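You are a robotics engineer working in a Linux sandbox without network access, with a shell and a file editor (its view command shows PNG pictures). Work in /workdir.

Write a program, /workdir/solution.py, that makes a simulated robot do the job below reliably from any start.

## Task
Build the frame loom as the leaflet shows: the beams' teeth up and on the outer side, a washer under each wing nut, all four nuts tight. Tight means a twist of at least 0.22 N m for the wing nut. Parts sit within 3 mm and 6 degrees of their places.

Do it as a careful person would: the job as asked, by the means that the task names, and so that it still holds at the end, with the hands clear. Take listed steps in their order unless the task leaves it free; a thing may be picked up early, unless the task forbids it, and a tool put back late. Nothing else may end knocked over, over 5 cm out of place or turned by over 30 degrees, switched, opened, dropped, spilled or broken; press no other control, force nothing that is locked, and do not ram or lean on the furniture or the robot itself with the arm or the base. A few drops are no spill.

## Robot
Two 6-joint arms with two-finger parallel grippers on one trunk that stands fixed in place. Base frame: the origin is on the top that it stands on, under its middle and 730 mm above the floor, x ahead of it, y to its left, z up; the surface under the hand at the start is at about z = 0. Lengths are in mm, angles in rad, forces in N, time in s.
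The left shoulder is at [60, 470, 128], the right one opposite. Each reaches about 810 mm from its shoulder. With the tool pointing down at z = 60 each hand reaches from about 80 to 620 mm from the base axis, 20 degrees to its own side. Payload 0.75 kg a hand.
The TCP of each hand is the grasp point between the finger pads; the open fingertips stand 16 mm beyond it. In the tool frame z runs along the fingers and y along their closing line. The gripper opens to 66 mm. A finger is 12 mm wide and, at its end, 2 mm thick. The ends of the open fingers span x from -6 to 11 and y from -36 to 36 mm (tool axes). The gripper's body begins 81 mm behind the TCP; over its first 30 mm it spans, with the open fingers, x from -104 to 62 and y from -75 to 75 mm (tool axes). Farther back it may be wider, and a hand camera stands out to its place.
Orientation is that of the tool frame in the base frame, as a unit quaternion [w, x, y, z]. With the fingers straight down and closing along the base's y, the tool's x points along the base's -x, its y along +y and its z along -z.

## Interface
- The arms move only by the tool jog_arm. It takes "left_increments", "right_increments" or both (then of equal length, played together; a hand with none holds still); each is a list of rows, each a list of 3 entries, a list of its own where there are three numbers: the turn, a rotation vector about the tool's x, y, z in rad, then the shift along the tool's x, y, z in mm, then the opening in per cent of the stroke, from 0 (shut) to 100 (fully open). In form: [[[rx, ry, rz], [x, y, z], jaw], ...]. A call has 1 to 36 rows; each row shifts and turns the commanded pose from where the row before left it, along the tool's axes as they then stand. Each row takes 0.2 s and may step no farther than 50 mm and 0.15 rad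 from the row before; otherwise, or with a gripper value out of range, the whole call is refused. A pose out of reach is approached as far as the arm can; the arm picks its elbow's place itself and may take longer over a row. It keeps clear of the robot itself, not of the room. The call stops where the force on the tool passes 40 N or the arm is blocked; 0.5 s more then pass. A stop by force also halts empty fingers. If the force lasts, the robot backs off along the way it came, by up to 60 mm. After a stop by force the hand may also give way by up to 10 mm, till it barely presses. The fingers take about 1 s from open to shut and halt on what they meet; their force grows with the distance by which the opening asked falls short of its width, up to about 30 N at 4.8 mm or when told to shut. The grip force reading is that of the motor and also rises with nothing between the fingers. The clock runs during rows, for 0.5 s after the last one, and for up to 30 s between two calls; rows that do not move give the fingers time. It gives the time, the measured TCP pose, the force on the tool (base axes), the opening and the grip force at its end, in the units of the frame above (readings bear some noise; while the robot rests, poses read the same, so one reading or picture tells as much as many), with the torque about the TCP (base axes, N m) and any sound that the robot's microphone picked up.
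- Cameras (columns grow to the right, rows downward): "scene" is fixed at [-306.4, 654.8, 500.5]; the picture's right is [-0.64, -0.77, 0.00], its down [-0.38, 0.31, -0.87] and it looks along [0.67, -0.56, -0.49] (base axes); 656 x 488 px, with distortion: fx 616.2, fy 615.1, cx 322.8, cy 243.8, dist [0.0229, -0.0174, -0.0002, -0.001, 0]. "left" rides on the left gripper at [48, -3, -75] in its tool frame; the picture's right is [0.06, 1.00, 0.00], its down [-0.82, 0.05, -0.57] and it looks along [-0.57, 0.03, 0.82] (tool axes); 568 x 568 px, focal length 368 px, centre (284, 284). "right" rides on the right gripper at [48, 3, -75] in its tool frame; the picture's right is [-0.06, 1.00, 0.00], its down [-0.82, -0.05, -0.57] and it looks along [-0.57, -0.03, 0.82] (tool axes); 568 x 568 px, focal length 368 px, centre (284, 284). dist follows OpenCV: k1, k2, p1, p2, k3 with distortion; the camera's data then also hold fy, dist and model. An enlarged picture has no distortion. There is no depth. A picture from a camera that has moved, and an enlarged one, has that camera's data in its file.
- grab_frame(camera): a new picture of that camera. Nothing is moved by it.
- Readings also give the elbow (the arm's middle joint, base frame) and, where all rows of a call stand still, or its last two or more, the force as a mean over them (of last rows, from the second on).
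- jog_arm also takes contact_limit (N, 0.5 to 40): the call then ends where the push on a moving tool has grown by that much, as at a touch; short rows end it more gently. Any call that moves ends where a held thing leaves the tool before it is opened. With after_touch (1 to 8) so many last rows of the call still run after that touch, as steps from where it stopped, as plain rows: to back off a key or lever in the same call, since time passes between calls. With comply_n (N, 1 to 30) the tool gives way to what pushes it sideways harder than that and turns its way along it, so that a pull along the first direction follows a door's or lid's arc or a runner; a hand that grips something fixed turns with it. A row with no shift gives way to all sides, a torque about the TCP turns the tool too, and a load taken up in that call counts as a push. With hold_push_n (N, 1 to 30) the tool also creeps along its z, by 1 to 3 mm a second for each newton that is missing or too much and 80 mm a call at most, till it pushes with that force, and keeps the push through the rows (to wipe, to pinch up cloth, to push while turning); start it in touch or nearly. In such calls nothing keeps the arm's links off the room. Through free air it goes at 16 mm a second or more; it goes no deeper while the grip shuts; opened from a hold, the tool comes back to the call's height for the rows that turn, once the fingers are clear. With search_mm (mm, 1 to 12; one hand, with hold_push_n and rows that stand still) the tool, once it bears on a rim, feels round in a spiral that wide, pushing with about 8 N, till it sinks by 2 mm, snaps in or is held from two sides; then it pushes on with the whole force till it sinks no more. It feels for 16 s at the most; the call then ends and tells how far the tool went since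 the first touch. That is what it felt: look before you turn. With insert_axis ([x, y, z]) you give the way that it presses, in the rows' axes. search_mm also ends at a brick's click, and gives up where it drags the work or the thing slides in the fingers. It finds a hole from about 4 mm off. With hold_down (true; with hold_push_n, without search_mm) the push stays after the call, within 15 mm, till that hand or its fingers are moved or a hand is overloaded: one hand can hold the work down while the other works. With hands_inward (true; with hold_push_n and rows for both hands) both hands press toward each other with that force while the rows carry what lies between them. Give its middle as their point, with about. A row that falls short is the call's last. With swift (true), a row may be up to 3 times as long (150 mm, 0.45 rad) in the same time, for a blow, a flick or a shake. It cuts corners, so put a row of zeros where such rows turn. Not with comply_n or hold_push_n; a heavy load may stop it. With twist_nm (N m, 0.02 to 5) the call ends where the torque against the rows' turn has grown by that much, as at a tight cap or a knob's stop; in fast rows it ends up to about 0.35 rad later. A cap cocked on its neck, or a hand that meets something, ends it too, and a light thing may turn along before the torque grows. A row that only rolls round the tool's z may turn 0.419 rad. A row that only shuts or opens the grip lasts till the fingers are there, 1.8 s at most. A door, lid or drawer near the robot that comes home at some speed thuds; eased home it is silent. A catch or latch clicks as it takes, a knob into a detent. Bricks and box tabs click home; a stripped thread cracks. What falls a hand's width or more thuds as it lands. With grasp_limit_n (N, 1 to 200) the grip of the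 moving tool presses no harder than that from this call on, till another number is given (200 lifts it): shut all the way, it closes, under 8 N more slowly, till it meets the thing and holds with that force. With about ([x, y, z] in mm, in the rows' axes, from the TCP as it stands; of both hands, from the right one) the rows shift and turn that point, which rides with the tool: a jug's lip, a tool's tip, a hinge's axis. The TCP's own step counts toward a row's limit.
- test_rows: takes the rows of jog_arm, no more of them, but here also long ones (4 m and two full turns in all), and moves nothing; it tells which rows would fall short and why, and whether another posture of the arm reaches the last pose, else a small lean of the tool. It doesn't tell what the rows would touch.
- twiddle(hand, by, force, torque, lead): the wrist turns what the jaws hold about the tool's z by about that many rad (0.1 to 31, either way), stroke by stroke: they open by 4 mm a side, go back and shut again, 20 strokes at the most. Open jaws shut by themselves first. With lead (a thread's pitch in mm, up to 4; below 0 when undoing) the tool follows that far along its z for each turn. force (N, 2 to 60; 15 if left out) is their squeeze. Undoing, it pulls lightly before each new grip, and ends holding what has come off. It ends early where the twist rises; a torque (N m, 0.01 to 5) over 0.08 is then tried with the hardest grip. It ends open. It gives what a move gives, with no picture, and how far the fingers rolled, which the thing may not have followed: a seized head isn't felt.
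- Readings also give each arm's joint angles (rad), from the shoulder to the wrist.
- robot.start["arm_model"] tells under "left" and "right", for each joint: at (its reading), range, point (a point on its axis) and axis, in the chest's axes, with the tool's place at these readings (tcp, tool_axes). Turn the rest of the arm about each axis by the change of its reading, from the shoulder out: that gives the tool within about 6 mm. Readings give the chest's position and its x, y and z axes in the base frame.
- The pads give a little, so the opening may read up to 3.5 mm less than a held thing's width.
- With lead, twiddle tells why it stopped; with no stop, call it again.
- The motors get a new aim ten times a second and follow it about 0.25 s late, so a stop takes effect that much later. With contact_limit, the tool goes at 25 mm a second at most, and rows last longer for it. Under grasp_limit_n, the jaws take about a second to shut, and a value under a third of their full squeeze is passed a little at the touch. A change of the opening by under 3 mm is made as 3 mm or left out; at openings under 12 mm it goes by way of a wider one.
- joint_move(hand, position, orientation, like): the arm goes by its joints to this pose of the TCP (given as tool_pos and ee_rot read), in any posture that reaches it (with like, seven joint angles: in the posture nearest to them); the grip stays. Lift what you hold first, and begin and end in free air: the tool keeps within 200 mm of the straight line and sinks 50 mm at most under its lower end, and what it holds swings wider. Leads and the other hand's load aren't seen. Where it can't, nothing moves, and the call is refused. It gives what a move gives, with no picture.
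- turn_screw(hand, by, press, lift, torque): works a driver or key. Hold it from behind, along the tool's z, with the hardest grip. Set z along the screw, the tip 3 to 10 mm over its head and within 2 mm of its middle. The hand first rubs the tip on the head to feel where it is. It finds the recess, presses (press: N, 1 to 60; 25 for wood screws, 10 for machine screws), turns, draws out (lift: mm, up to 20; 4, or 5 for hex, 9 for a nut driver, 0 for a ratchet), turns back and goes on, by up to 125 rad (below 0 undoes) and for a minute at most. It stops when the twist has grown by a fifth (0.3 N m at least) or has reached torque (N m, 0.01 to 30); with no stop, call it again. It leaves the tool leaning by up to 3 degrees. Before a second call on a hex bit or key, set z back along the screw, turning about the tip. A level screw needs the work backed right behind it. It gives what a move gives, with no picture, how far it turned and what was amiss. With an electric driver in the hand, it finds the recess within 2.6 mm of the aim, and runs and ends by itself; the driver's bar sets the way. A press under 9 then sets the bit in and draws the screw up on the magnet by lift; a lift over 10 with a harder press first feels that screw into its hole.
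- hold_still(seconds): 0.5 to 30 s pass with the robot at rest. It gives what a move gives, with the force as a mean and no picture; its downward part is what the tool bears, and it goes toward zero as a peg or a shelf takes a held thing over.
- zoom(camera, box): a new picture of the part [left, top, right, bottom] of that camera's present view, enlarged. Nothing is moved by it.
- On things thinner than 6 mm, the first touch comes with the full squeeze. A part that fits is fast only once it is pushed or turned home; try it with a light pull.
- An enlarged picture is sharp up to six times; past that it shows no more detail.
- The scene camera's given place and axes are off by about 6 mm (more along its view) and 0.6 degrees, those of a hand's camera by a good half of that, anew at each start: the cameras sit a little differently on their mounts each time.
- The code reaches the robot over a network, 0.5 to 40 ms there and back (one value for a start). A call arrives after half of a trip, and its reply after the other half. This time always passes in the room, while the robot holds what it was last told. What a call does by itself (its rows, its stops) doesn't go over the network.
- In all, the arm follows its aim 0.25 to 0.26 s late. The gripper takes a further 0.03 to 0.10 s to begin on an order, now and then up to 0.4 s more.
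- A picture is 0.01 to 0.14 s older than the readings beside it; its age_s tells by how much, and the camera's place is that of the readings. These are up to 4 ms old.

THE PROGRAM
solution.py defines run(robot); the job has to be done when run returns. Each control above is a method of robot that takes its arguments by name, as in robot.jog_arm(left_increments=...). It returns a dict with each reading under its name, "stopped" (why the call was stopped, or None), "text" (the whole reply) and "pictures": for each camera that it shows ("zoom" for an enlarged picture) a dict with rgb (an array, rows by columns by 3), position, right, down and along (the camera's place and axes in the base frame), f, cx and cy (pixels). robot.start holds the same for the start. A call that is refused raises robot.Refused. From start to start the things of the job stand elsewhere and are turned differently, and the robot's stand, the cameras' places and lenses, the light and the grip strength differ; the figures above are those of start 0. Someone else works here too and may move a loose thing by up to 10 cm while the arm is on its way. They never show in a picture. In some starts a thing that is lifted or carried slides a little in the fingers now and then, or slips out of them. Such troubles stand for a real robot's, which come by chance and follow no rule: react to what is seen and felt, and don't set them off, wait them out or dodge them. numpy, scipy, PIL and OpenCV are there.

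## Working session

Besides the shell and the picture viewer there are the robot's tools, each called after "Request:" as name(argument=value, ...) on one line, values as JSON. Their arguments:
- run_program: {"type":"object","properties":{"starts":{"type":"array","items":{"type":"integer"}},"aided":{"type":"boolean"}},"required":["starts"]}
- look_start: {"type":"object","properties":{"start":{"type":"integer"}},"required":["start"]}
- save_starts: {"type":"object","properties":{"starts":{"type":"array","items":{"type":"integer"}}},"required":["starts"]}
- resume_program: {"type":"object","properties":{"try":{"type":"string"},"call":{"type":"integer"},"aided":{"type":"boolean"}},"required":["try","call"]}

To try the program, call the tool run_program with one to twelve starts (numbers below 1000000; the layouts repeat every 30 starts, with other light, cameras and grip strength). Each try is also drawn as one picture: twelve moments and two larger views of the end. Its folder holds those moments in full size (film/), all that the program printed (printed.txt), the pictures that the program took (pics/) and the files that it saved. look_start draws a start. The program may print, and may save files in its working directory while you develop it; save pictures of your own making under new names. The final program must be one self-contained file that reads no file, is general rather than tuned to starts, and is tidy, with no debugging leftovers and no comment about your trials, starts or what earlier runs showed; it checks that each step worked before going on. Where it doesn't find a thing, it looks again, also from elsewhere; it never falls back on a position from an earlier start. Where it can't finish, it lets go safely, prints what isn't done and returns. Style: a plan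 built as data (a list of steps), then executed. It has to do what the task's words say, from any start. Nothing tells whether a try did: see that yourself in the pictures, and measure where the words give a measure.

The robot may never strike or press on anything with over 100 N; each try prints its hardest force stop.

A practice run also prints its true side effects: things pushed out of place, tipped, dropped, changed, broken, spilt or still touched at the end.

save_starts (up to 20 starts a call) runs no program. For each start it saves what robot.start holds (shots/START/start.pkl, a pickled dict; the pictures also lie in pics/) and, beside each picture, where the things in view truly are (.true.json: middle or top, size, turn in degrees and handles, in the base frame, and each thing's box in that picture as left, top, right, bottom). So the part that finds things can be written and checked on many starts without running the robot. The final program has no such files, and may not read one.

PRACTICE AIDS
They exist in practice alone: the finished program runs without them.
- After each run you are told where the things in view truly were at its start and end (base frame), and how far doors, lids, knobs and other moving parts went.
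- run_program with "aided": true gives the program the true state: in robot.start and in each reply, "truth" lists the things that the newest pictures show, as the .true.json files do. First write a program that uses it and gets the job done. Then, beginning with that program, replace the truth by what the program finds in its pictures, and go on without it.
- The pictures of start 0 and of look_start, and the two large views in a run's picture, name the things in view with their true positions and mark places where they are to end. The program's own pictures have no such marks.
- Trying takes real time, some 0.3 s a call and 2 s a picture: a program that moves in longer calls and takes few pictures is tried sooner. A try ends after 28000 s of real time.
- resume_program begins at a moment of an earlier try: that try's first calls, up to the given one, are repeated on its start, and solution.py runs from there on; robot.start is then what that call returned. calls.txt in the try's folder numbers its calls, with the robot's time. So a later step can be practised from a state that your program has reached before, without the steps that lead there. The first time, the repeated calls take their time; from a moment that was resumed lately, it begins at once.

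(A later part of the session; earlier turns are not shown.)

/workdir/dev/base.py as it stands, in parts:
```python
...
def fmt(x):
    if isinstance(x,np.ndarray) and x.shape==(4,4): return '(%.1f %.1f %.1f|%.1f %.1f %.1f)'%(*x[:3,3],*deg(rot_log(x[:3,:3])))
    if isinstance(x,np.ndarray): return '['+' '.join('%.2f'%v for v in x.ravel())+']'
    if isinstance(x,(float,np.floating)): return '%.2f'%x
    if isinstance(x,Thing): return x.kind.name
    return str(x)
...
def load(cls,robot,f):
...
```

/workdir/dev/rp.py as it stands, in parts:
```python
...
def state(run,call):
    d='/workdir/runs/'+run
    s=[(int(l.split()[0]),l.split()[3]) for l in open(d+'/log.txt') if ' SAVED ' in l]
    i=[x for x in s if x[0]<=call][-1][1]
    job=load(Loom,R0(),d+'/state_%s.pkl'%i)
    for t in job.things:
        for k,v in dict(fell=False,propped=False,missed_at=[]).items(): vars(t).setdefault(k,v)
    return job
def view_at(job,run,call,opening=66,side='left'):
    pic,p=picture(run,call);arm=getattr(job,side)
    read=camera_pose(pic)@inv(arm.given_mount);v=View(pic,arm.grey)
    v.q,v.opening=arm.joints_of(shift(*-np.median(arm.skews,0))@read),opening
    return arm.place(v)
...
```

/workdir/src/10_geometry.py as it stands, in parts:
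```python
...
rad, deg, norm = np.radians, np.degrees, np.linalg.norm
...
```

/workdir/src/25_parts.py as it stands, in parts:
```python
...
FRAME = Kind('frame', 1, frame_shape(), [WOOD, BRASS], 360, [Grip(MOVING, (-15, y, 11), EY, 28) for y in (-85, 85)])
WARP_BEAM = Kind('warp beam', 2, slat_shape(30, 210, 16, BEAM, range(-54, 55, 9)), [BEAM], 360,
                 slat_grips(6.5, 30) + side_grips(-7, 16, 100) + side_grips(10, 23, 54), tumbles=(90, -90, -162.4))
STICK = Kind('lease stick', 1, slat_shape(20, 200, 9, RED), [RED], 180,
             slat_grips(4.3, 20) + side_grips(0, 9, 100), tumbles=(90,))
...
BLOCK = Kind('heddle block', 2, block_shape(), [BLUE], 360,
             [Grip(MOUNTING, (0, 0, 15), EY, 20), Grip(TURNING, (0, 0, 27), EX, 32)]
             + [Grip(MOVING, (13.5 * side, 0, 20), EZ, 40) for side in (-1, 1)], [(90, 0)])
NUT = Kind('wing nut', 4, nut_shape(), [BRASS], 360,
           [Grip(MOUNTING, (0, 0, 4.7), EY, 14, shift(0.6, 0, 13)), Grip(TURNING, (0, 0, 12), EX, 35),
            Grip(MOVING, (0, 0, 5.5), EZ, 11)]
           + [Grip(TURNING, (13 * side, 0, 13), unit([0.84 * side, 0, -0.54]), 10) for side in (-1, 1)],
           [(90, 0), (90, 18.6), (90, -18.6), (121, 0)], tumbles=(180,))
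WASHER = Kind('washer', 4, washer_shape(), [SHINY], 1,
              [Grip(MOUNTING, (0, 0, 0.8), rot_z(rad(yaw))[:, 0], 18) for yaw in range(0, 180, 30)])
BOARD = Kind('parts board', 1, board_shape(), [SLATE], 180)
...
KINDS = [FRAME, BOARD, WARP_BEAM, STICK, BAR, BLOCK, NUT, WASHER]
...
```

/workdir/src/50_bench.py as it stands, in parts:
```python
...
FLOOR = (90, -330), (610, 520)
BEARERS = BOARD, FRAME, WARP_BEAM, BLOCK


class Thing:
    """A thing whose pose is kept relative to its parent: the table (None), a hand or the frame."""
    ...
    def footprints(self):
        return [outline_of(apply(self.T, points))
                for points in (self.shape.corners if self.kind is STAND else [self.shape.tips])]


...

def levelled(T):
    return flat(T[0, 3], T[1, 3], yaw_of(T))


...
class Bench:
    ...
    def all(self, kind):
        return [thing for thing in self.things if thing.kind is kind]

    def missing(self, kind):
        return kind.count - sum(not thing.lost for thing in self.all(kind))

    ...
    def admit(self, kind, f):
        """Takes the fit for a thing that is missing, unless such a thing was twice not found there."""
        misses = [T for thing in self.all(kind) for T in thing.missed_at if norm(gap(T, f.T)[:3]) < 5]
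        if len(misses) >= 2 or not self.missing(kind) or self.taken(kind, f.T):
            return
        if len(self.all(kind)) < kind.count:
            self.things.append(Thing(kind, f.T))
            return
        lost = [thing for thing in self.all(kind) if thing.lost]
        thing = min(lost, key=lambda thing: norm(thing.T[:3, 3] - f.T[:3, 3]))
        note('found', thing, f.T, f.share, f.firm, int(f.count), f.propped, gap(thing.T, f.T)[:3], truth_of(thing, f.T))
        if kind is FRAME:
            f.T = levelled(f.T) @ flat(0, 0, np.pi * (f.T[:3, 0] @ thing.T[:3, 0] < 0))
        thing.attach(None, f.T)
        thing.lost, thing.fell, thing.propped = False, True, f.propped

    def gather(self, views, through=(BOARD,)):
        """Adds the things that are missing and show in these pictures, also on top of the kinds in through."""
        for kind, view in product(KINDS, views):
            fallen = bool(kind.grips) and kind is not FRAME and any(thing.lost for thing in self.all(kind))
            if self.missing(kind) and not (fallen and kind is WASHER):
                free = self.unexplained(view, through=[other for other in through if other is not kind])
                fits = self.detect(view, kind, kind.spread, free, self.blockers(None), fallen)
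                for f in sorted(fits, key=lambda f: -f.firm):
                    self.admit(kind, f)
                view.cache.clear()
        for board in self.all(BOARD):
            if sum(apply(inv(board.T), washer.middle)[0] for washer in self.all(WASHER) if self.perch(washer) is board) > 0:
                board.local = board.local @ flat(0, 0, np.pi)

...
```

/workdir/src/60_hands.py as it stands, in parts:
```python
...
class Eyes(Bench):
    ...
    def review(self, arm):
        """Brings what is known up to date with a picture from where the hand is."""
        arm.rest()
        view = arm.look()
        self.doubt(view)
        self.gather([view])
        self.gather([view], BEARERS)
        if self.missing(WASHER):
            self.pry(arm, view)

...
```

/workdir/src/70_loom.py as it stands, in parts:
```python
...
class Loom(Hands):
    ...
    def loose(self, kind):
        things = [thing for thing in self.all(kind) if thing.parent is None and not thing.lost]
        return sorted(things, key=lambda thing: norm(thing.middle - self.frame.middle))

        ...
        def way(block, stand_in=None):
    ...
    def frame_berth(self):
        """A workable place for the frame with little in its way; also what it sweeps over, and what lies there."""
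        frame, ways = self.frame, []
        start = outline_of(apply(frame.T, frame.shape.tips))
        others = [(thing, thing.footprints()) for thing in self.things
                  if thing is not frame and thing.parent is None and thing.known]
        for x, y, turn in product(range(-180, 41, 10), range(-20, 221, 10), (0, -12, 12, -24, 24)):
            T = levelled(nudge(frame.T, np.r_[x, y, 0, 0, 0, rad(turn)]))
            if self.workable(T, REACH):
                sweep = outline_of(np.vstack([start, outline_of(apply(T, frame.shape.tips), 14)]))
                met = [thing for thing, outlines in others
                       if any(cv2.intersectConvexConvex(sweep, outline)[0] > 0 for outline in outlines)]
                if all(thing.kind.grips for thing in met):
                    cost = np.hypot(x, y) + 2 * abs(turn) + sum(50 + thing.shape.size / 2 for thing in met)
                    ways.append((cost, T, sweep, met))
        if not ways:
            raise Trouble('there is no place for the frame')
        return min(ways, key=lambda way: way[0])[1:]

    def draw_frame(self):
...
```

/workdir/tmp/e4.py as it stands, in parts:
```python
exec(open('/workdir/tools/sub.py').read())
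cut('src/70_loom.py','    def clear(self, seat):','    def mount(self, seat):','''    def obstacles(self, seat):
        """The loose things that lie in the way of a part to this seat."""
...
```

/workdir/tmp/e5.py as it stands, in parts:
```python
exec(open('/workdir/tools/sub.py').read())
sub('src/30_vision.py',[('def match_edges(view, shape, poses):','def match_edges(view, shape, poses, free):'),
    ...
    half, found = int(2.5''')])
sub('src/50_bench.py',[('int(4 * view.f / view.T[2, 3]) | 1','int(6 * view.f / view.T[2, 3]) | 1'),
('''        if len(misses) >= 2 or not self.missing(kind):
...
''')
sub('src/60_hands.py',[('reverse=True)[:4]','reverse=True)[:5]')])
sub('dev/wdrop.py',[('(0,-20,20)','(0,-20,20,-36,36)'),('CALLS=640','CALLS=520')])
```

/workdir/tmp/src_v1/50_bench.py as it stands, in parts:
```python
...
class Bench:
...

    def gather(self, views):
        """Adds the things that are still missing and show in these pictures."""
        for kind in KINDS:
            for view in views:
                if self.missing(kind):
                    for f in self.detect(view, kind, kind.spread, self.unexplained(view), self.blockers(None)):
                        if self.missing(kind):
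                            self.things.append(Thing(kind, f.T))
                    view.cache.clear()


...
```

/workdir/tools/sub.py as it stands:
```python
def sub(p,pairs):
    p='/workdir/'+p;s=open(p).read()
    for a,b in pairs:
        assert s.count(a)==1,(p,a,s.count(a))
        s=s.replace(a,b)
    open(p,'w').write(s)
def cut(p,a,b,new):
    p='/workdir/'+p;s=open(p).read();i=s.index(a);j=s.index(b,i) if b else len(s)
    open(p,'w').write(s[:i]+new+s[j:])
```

View /workdir/tmp/a.jpg

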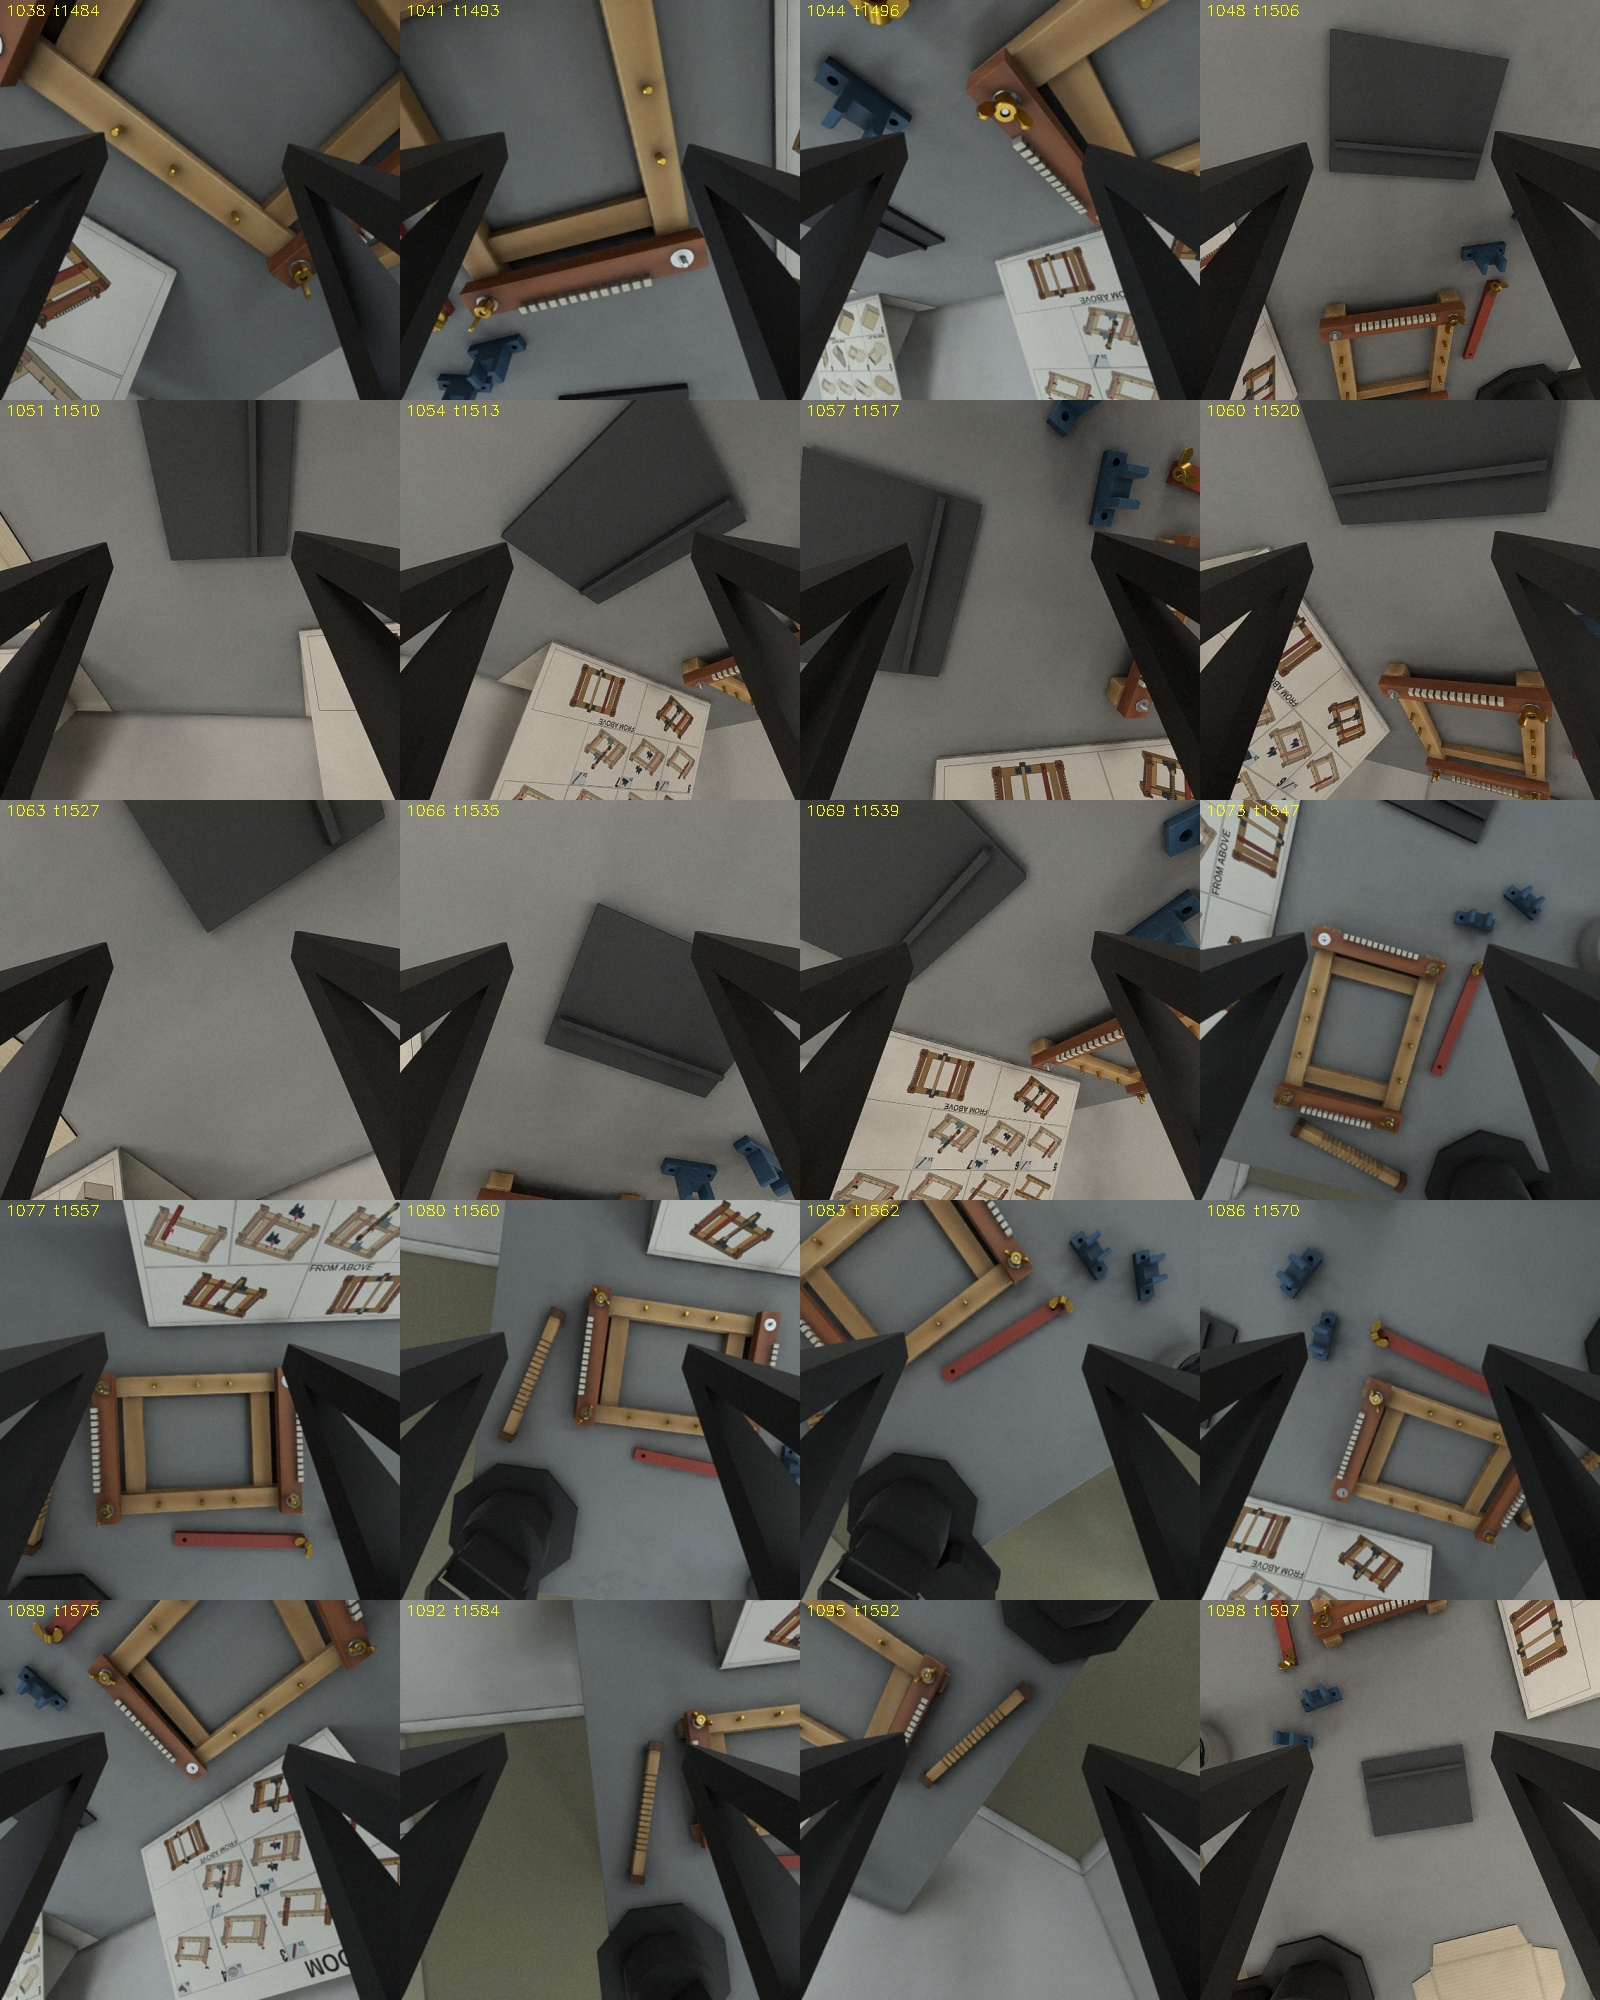

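```bash
cd /workdir && ls shots/18 shots/18/pics; head -c 900 shots/18/pics/*scene.true.json; echo; cat dev/fake.py | head -80
```

```text
shots/18:
pics
start.pkl

shots/18/pics:
000_left.json
000_left.png
000_left.true.json
000_right.json
000_right.png
000_right.true.json
000_scene.json
000_scene.png
000_scene.true.json
{"time_s": 0.0, "things": [{"name": "loom frame", "centre": [397.0, 94.0, 23.0], "size": [300.0, 198.0, 45.0], "yaw": -98.0, "tilt": 0, "foot_top_z": [0.0, 45.0], "box": [250, 133, 435, 271]}, {"name": "warp beam", "centre": [343.0, 337.0, 12.0], "size": [30.0, 210.0, 23.0], "yaw": -97.0, "tilt": 0, "foot_top_z": [0.0, 23.0], "box": [183, 209, 217, 288]}, {"name": "warp beam", "centre": [490.0, 397.0, 12.0], "size": [30.0, 210.0, 23.0], "yaw": 179.0, "tilt": 0, "foot_top_z": [0.0, 23.0], "box": [114, 132, 236, 158]}, {"name": "washer", "centre": [277.0, -125.0, 17.0], "size": [18.0, 18.0, 2.0], "yaw": 84.0, "tilt": 0, "foot_top_z": [16.0, 18.0], "box": [466, 268, 476, 278]}, {"name": "washer", "centre": [321.0, -130.0, 17.0], "size": [18.0, 18.0, 2.0], "yaw": 84.0, "tilt": 0, "foot_top_z": [16.0, 18.0], "box": [468, 242, 479, 253]}, {"name": "washer", "centre": [365.0, -135.0, 17.0], "si
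exec(open('/workdir/dev/base.py').read())
def note(what,*a):
    if what in('MOVE','STAND','FRAME','DRAG'): LOG.append(what[0]+':'+(a[0].kind.name.split()[-1]+a[1][0]+('%d/%d/%d'%(a[2],a[3],a[5]) if what=='STAND' else '') if what!='FRAME' else '%d,%d,%d'%(*(a[2][:2,3]-a[0][:2,3]),deg(wrap(yaw_of(a[2])-yaw_of(a[0]))))))
    if what=='travel' and a[3]<10: LOG.append('room%.0f'%a[3])
LOG=[]
def layout(st):
    T=[]
    for c in('scene','left','right'):
        for t in json.load(open(f'/workdir/shots/{st}/pics/000_{c}.true.json'))['things']:
            if not any(u['name']==t['name'] and norm(np.subtract(u['centre'],t['centre']))<3 for u in T): T.append(t)
    return T
class FArm(Arm):
    def play(s,rows,**o): s.q=s.aim.copy();s.opening=s.jaw if s.jaw else s.pending;CALLS[0]+=1
    @staticmethod
    def friction(q): return np.zeros(6)
CALLS=[0]
class Fake(Loom):
    def __init__(s,st,rng=None):
        class R: pass
        R.start=pickle.load(open(f'/workdir/shots/{st}/start.pkl','rb'));R.last={'left_force':[0]}
        Bench.__init__(s);s.robot=R;s.left,s.right=s.arms=FArm(R,'left'),FArm(R,'right')
        for t in layout(st):
            for k in KINDS:
                if t['name'].endswith(k.name):
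                    rest=k.rests[1] if k is NUT else k.rests[0];z=16 if k is WASHER else 8 if k is NUT and t['centre'][2]>12 else 0
                    s.things.append(Thing(k,flat(*t['centre'][:2],rad(t['yaw']),z)@rest))
        F=s.frame;F.local=levelled(F.T);B=s.all(BOARD)[0];B.local=levelled(B.T)
        s.things.append(Thing(LEAFLET,flat(max(482,apply(F.T,F.shape.tips)[:,0].max()+6),F.T[1,3]+12,0)));s.gather([])
        for a in s.arms: a.swing(a.solve(station(a,*PARKED)),jaw=STROKE)
    def pick(s,h): h.arm.pending=h.grip.width;Loom.pick(s,h)
    def locate(s,*a): pass
    def locate_held(s,*a): return True
    def locate_frame(s,*a): pass
    def fit(s,*a): return True
    def search(s,k): LOG.append('SEARCH')
    def review(s,a): pass
FArm.look=lambda *a:None
Fake.centred=lambda *a:True
Fake.confirm=lambda s,seat:setattr(seat.part,'local',min(seat.poses,key=lambda p:norm(gap(p,seat.part.local)[3:])))
Fake.tighten=Fake.mount
_put=Loom.put
def put(s,arm,place,base=None,**o):
    if base: LOG.append('p')
    _put(s,arm,place,base,**o)
Fake.put=put
if __name__=='__main__':
  for st in map(int,sys.argv[1:]):
    LOG.clear();CALLS[0]=0;j=Fake(st);t=time.time()
    for name,f,a in plan(j):
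        if a and not j.loose(a[0].kind): continue
        try: f(*a)
        except (Trouble,Stopped) as e: LOG.append('TROUBLE '+name+' '+str(e));break
    print(st,'%.0fs'%(time.time()-t),CALLS[0],' '.join(LOG).replace('M:washerr','w'),flush=True)
```

```bash
cd /workdir && cat > tmp/lst.py <<'E'
import json,glob
for s in range(30):
    seen={}
    for f in glob.glob('shots/%d/pics/*.true.json'%s):
        for t in json.load(open(f))['things']:
            seen[(t['name'],tuple(round(x) for x in t['centre']))]=t
    odd=[(n,p,t['tilt'],t['foot_top_z']) for (n,p),t in seen.items() if (n,p[2]) not in {('wing nut',7),('wing nut',9),('wing nut',15),('washer',17),('warp beam',12),('heddle bar',12),('lease stick',5),('heddle block',20),('loom frame',23),('parts board',8),('leaflet',133),('lease stick',4),('warp beam',11)} and 'kit' not in n]
    print(s,sum(n=='wing nut' for n,p in seen),odd, [(p,t['tilt']) for (n,p),t in seen.items() if n=='wing nut' and p[2]==9])
E
python3 tmp/lst.py
```

```text
0 4 [] []
1 3 [] []
2 4 [] []
3 4 [] []
4 4 [] []
5 4 [] []
6 4 [] []
7 4 [] []
8 3 [] []
9 3 [('wing nut', (264, 93, 6), 121, [-5.0, 17.0])] []
10 3 [] []
11 4 [] []
12 4 [] []
13 4 [('wing nut', (160, -10, 16), 90, [9.0, 23.0])] []
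14 4 [] []
15 4 [] [((463, -128, 9), 79)]
16 4 [] [((315, -68, 9), 80)]
17 4 [] []
18 4 [('wing nut', (197, 93, 16), 90, [9.0, 23.0])] []
19 4 [] [((333, -84, 9), 110)]
20 4 [] []
21 3 [] []
22 4 [] []
23 4 [] []
24 4 [] []
25 4 [] []
26 4 [] []
27 4 [] []
28 4 [] []
29 4 [] []
```

```bash
cd /workdir && cat > tmp/e.py <<'E'
exec(open('/workdir/tools/sub.py').read())
sub('src/50_bench.py',[
("BEARERS = BOARD, FRAME, WARP_BEAM, BLOCK\n","BEARERS = BOARD, FRAME, WARP_BEAM, STICK, BLOCK\n"),
("""            self.things.append(Thing(kind, f.T))
            return
""","""            self.things.append(Thing(kind, f.T))
            self.things[-1].propped = f.propped
            return
"""),
('''    def gather(self, views, through=(BOARD,)):
        """Adds the things that are missing and show in these pictures, also on top of the kinds in through."""
        for kind, view in product(KINDS, views):
            fallen = bool(kind.grips) and kind is not FRAME and any(thing.lost for thing in self.all(kind))
            if self.missing(kind) and not (fallen and kind is WASHER):
''','''    def gather(self, views):
        """Adds the things that are missing and show in these pictures: first in the open, then on top of others."""
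        for through, kind, view in product(((BOARD,), BEARERS), KINDS, views):
            astray = any(thing.lost for thing in self.all(kind)) or kind is NUT and through is BEARERS
            fallen = astray and bool(kind.grips) and kind is not FRAME
            if self.missing(kind) and not (fallen and kind is WASHER):
'''),
])
sub('src/60_hands.py',[("        self.gather([view])\n        self.gather([view], BEARERS)\n","        self.gather([view])\n")])
E
python3 tmp/e.py; grep -n "gather(" src/*.py; python3 dev/fake.py 13 18; ls runs | grep -E "start(13|43|73|103|18|48|78|108)$"; cat dev/t48.py | head -40
```

```text
src/50_bench.py:286:    def gather(self, views):
src/60_hands.py:117:        self.gather(views)
src/60_hands.py:138:        self.gather([view])
13 7s 534 F:-70,90,-12 M:stickl F:-70,90,-12 M:blockr p p p p S:nutr36/22/4 S:nutr-36/22/4 S:nutr-36/15/1 M:nutl S:nutr36/22/3 M:blockr
18 6s 495 F:-50,120,0 M:beaml F:-50,120,0 M:blockl F:-50,120,0 p p p p S:nutl-36/22/4 S:nutr-36/22/3 S:nutr-36/22/4 S:nutr-29/22/1
004_start13
005_start13
006_start13
024_start18
027_start18
028_start13
028_start18
031_start13
034_start43
034_start48
036_start48
037_start48
038_start48
039_start48
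040_start48
041_start48
042_start48
043_start48
045_start73
045_start78
052_start108
# replay pry zooms: run:call
exec(open('/workdir/dev/rp.py').read())
ims=[]
for a in sys.argv[1:]:
    run,call=a.split(':');call=int(call)
    L=[l for l in open(f'/workdir/runs/{run}/log.txt') if ' travel ' in l and int(l.split()[0])<=call][-1];side=L.split()[3]
    d='/workdir/runs/'+run
    ps=[p for p in sorted(glob.glob(d+'/pics/*.png')) if int(os.path.basename(p).split('_')[0])==call]
    print(ps,side)
```

```bash
cd /workdir && for r in 031_start13 034_start43 045_start73; do echo == $r; grep -E "missing|FRAME|MOVE|STAND|TROUBLE|found|STEP wing|doubt" runs/$r/log.txt | head -24 | cut -c1-210; done; python3 - <<'E'
import json
for c in ('scene','left','right'):
  for t in json.load(open(f'/workdir/shots/13/pics/000_{c}.true.json'))['things']:
    if t['name'] in('lease stick','wing nut','loom frame'): print(t['name'],t['centre'],t['yaw'])
E
```

```text
== 031_start13
102 t158 TROUBLE first warp beam chaos 
108 t163 found warp beam (353.2 288.6 19.5|134.5 -101.2 20.6) 0.98 0.98 False [-4.13 65.29 19.41] TRUE off [-2.14 3.68 0.42] tilt 162
177 t241 FRAME (361.4 77.4 1.4|0.2 -0.1 -87.9) -> (361.4 237.4 0.0|0.0 0.0 -87.9) warp beam
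177 t241 MOVE warp beam left [354.14 285.32 8.58] -> (174.0 306.0 23.0|178.7 -21.8 -0.0)
201 t276 FRAME (361.4 77.4 1.4|0.2 -0.1 -87.9) -> (361.4 237.4 0.0|0.0 0.0 -87.9)
216 t294 MOVE warp beam left [173.22 306.79 11.50] -> (306.0 3.2 25.8|95.5 95.5 -47.6)
221 t297 doubt wing nut 0.81 0.49 0.81
221 t297 TROUBLE second warp beam the warp beam is not where it was 
227 t307 doubt wing nut 0.75 0.53 0.81
227 t307 doubt wing nut 0.58 0.04 0.61
227 t307 found warp beam (166.6 307.6 19.6|174.4 -21.7 26.8) 0.96 0.95 False [-6.62 0.84 -3.37] TRUE off [-1.94 1.23 0.34] tilt 162
227 t307 MOVE warp beam left [169.94 306.77 8.66] -> (306.0 3.2 25.8|95.5 95.5 -47.6)
251 t339 doubt wing nut 0.70 0.53 0.87
251 t339 doubt wing nut 0.62 0.18 0.27
251 t339 found warp beam (305.9 19.4 15.0|70.1 68.6 -70.2) 0.85 0.84 False [-0.01 15.59 -0.05] TRUE off [2.31 3.05 0.02] tilt 90
251 t339 MOVE warp beam left [305.69 7.95 14.98] -> (274.6 -37.7 11.1|12.6 46.9 -28.2)
277 t385 doubt wing nut 0.78 0.63 0.87
277 t385 doubt wing nut 0.78 0.30 0.32
277 t385 found warp beam (274.9 -37.9 0.0|-0.0 0.1 -29.2) 0.95 0.95 False [0.96 0.23 -14.98] TRUE off [3.04 1.92 0.48] tilt 0
277 t385 found wing nut (288.1 -232.9 6.8|86.8 -24.4 -30.5) 0.94 0.95 False [-1.27 8.86 -0.24] TRUE off [6.10 2.24 -0.02] tilt 90
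305 t420 TROUBLE second warp beam chaos 
311 t426 doubt wing nut 0.77 0.56 0.94
311 t426 doubt wing nut 0.62 0.62 0.96
311 t426 doubt wing nut 0.71 0.54 0.84
== 034_start43
116 t175 FRAME (361.8 75.6 0.1|-0.1 0.0 -88.8) -> (291.8 165.6 0.0|0.0 0.0 -100.8) lease stick
116 t175 MOVE lease stick left [183.97 84.66 4.50] -> (150.0 270.0 0.0|0.0 0.0 160.5)
139 t201 doubt wing nut 0.59 0.51 0.88
139 t201 FRAME (361.8 75.6 0.1|-0.1 0.0 -88.8) -> (291.8 165.6 0.0|0.0 0.0 -100.8)
203 t271 STEP wing nut 1
203 t271 STAND wing nut right -36.00 24.80 grip 4 [208.65 -59.94 6.68] -> (273.0 -32.3 2.9|7.5 -27.6 -103.0)
255 t340 STEP wing nut 2
255 t340 STAND wing nut right -36.00 22.04 grip 4 [290.77 -250.83 7.37] -> (272.6 -32.1 2.6|6.2 -24.7 -104.1)
268 t364 TROUBLE wing nut 2 chaos 
277 t373 doubt wing nut 0.75 0.42 0.87
277 t373 doubt wing nut 0.70 0.32 0.43
280 t378 doubt wing nut 0.63 0.33 0.33
300 t420 doubt wing nut 0.58 0.37 0.60
308 t438 doubt wing nut 0.78 0.31 0.63
311 t442 doubt wing nut 0.74 0.40 0.81
318 t456 doubt wing nut 0.64 0.39 0.59
321 t462 doubt wing nut 0.69 0.37 0.60
325 t470 doubt wing nut 0.71 0.48 0.77
334 t483 doubt wing nut 0.54 0.62 0.50
334 t483 found wing nut (151.4 -20.0 -0.1|-0.6 -0.2 145.1) 1.00 1.00 False [-4.08 3.63 -10.72] TRUE off [3.70 0.97 0.06] tilt 0
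337 t487 doubt wing nut 0.62 0.44 0.69
337 t487 found wing nut (307.1 -117.7 -1.4|-7.4 3.5 -52.6) 0.86 0.83 True [2.93 1.50 -6.89] TRUE off [3.93 5.94 1.46] tilt 0
349 t501 TROUBLE wing nut 2 chaos 
355 t506 doubt wing nut 0.70 0.51 0.78
== 045_start73
90 t139 missing []
126 t182 FRAME (361.7 74.9 0.3|-0.1 0.0 -88.8) -> (291.7 164.9 0.0|0.0 0.0 -100.8) lease stick
126 t182 MOVE lease stick left [183.75 84.70 4.50] -> (150.0 270.0 0.0|0.0 0.0 160.4)
151 t208 doubt wing nut 0.74 0.59 0.64
151 t208 FRAME (361.7 74.9 0.3|-0.1 0.0 -88.8) -> (291.7 164.9 0.0|0.0 0.0 -100.8)
195 t256 MOVE heddle block right [250.84 -174.74 19.91] -> (258.0 -18.0 0.0|0.0 0.0 165.9)
443 t539 STEP wing nut 1
443 t539 STAND wing nut right -36.00 23.03 grip 4 [208.23 -59.32 7.08] -> (200.8 -56.2 2.7|6.7 -25.7 -103.8)
580 t738 STEP wing nut 2
580 t738 STAND wing nut right 36.00 23.65 grip 3 [285.30 -223.55 10.84] -> (195.2 -8.3 2.8|2.5 26.1 88.0)
584 t746 TROUBLE wing nut 2 the wing nut does not lie as it seemed to 
587 t749 STAND wing nut right -36.00 18.92 grip 3 [289.94 -251.04 10.50] -> (200.9 -42.6 2.3|-20.8 -8.2 112.5)
725 t947 STEP wing nut 3
725 t947 MOVE wing nut right [532.79 -189.23 8.92] -> (210.0 -54.0 0.0|-0.0 -0.0 118.6)
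730 t954 TROUBLE wing nut 3 the wing nut does not lie as it seemed to 
733 t957 STAND wing nut right -36.00 22.22 grip 3 [540.96 -197.42 6.31] -> (200.7 -56.1 2.6|-23.0 -6.0 72.6)
883 t1165 STEP wing nut 4
883 t1165 MOVE wing nut left [151.88 -17.39 7.27] -> (214.0 -82.1 7.0|54.3 88.7 88.7)
886 t1174 TROUBLE wing nut 4 the wing nut does not lie as it seemed to 
1074 t1409 MOVE heddle block right [318.97 -319.49 20.04] -> (270.0 -18.0 0.0|0.0 0.0 -6.2)
loom frame [363.0, 79.0, 23.0] -88.0
lease stick [186.0, 86.0, 5.0] -19.0
wing nut [160.0, -10.0, 16.0] -92.0
wing nut [289.0, -238.0, 7.0] -35.0
wing nut [199.0, -59.0, 7.0] 22.0
wing nut [536.0, -183.0, 7.0] -18.0
loom frame [363.0, 79.0, 23.0] -88.0
lease stick [186.0, 86.0, 5.0] -19.0
wing nut [160.0, -10.0, 16.0] -92.0
wing nut [289.0, -238.0, 7.0] -35.0
wing nut [199.0, -59.0, 7.0] 22.0
wing nut [536.0, -183.0, 7.0] -18.0
loom frame [363.0, 79.0, 23.0] -88.0
lease stick [186.0, 86.0, 5.0] -19.0
wing nut [160.0, -10.0, 16.0] -92.0
wing nut [289.0, -238.0, 7.0] -35.0
wing nut [199.0, -59.0, 7.0] 22.0
wing nut [536.0, -183.0, 7.0] -18.0
```

View /workdir/runs/045_start73/film.png

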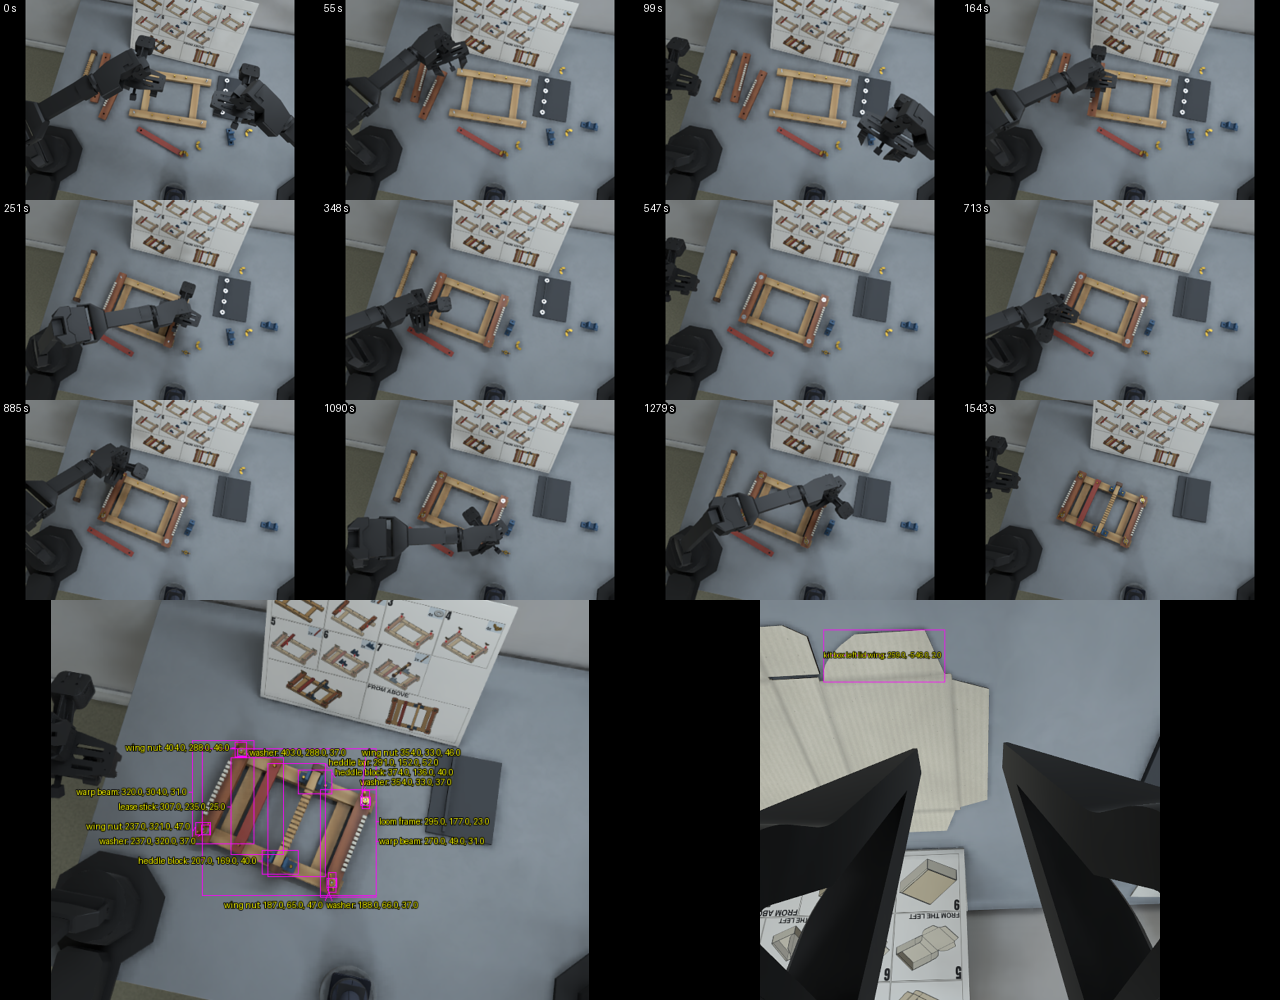

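```bash
cd /workdir && cat > tmp/e.py <<'E'
exec(open('/workdir/tools/sub.py').read())
sub('src/50_bench.py',[
('''def levelled(T):''','''def overlap(outlines, others):
    return any(cv2.intersectConvexConvex(a, b)[0] > 0 for a, b in product(outlines, others))


def levelled(T):'''),
])
sub('src/70_loom.py',[
('''                met = [thing for thing, outlines in others
                       if any(cv2.intersectConvexConvex(sweep, outline)[0] > 0 for outline in outlines)]
''','''                met = [thing for thing, outlines in others if overlap([sweep], outlines)]
'''),
('''        return min(ways, key=lambda way: way[0])[1:]
''','''        _, T, sweep, met = min(ways, key=lambda way: way[0])
        on_top = [nut for nut in self.loose(NUT) if any(overlap(nut.footprints(), thing.footprints()) for thing in met)]
        return T, sweep, on_top + met
'''),
('''        """A workable place for the frame with little in its way; also what it sweeps over, and what lies there."""''',
 '''        """A workable place for the frame with little in its way, what it sweeps over, and what to clear, top first."""'''),
])
sub('dev/fake.py',[("8 if k is NUT and t['centre'][2]>12 else 0","t['centre'][2]-7 if k is NUT and t['centre'][2]>12 else 0")])
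E
python3 tmp/e.py; python3 dev/fake.py 13 18 9
cat > dev/t50.py <<'E'
# replay the survey's gather on a run's pictures; with +1 looks for one nut too many (false finds)
exec(open('/workdir/dev/rp.py').read())
def one(run):
    d='/workdir/runs/'+run
    job=state(run,90+20);cs=[int(l.split()[0]) for l in open(d+'/calls.txt') if l.split()[-1] in('zoom','grab_frame')][:32]
    views=[view_at(job,run,c,66,'left' if i<16 else 'right') for i,c in enumerate(cs)]
    old=[t.middle for t in job.all(NUT)]
    job.things=[t for t in job.things if t.kind is not NUT];NUT.count=5;t0=time.time()
    job.gather(views)
    return '%s %.0fs '%(run,time.time()-t0)+' '.join(fmt(t.middle)+('P' if t.propped else '')+('' if min([norm(t.middle-o) for o in old])<3 else 'NEW') for t in job.all(NUT))
from multiprocessing import Pool
with Pool(4) as p:
    for x in p.imap(one,sys.argv[1:]): print(x,flush=True)
E
nproc; timeout 550 python3 dev/t50.py 045_start73 045_start78 $(ls runs | grep ^051)
```

```text
13 7s 549 F:-70,90,-12 M:nutl F:-70,90,-12 M:stickl F:-70,90,-12 M:blockr p p p p S:nutr36/22/4 S:nutr-36/22/4 S:nutr-36/15/1 M:nutr S:nutr36/22/3 M:blockr
18 7s 495 F:-50,120,0 M:beaml F:-50,120,0 M:blockl F:-50,120,0 p p p p S:nutl-36/22/4 S:nutr-36/22/3 S:nutr-36/22/4 S:nutr-29/22/1
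9 6s 477 F:-70,100,0 M:nutl F:-70,100,0 M:beaml F:-70,100,0 M:stickl F:-70,100,0 p p p p S:nutl36/15/1 S:nutr-36/22/4 S:nutr-36/15/1
2
045_start73 64s [194.68 -60.57 6.81] [151.89 -17.40 7.26] [532.81 -189.24 8.92] [281.88 -236.05 6.89]
045_start78 53s [196.98 89.94 7.08] [572.73 -205.88 7.03] [528.91 -278.64 7.23] [448.97 -292.76 6.83]
051_start87 38s [143.79 -99.28 6.89] [205.89 -24.20 6.85] [281.86 -90.72 7.06] [419.51 -270.38 7.04]
051_start88 40s [180.99 -121.66 6.78] [528.04 -201.03 7.08] [309.75 -181.01 6.98] [209.10 -237.00 6.99]
051_start89 45s [221.95 57.21 7.08] [232.73 -16.90 6.91] [576.03 -174.19 6.90] [442.98 -280.91 6.73]
051_start90 53s [246.17 11.66 7.10] [274.04 -215.17 7.31] [206.04 -226.93 6.94] [549.71 -184.74 7.09]
051_start91 45s [382.94 -74.46 7.11] [289.95 -122.85 6.93] [183.15 -171.35 6.73] [247.78 -218.82 7.11]
051_start92 49s [168.64 -53.26 6.78] [197.82 -107.06 7.06] [468.99 -248.88 7.25] [280.12 -260.39 6.63]
051_start93 44s [283.42 -111.00 6.87] [287.93 -176.21 7.05] [531.96 -176.50 7.52] [236.72 -207.02 7.09]
051_start94 55s [210.96 5.19 6.84] [231.55 -55.17 6.19] [372.60 -201.21 15.38] [252.28 -200.26 6.96]
051_start95 53s [134.87 -78.69 7.01] [144.07 11.43 6.99] [495.67 -239.21 7.41] [222.35 -199.92 7.24]
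051_start96 44s [185.44 46.96 7.04] [146.01 -11.92 7.02] [299.55 -242.88 6.81] [362.35 -273.02 7.57]
051_start97 38s [297.54 -140.02 7.00] [315.59 -86.11 7.29] [229.68 -141.36 6.77] [435.61 -248.00 6.75]
051_start98 25s [402.89 -206.30 15.28] [557.40 -186.97 6.90] [297.39 -191.36 6.68] [491.21 -243.12 7.13]
```

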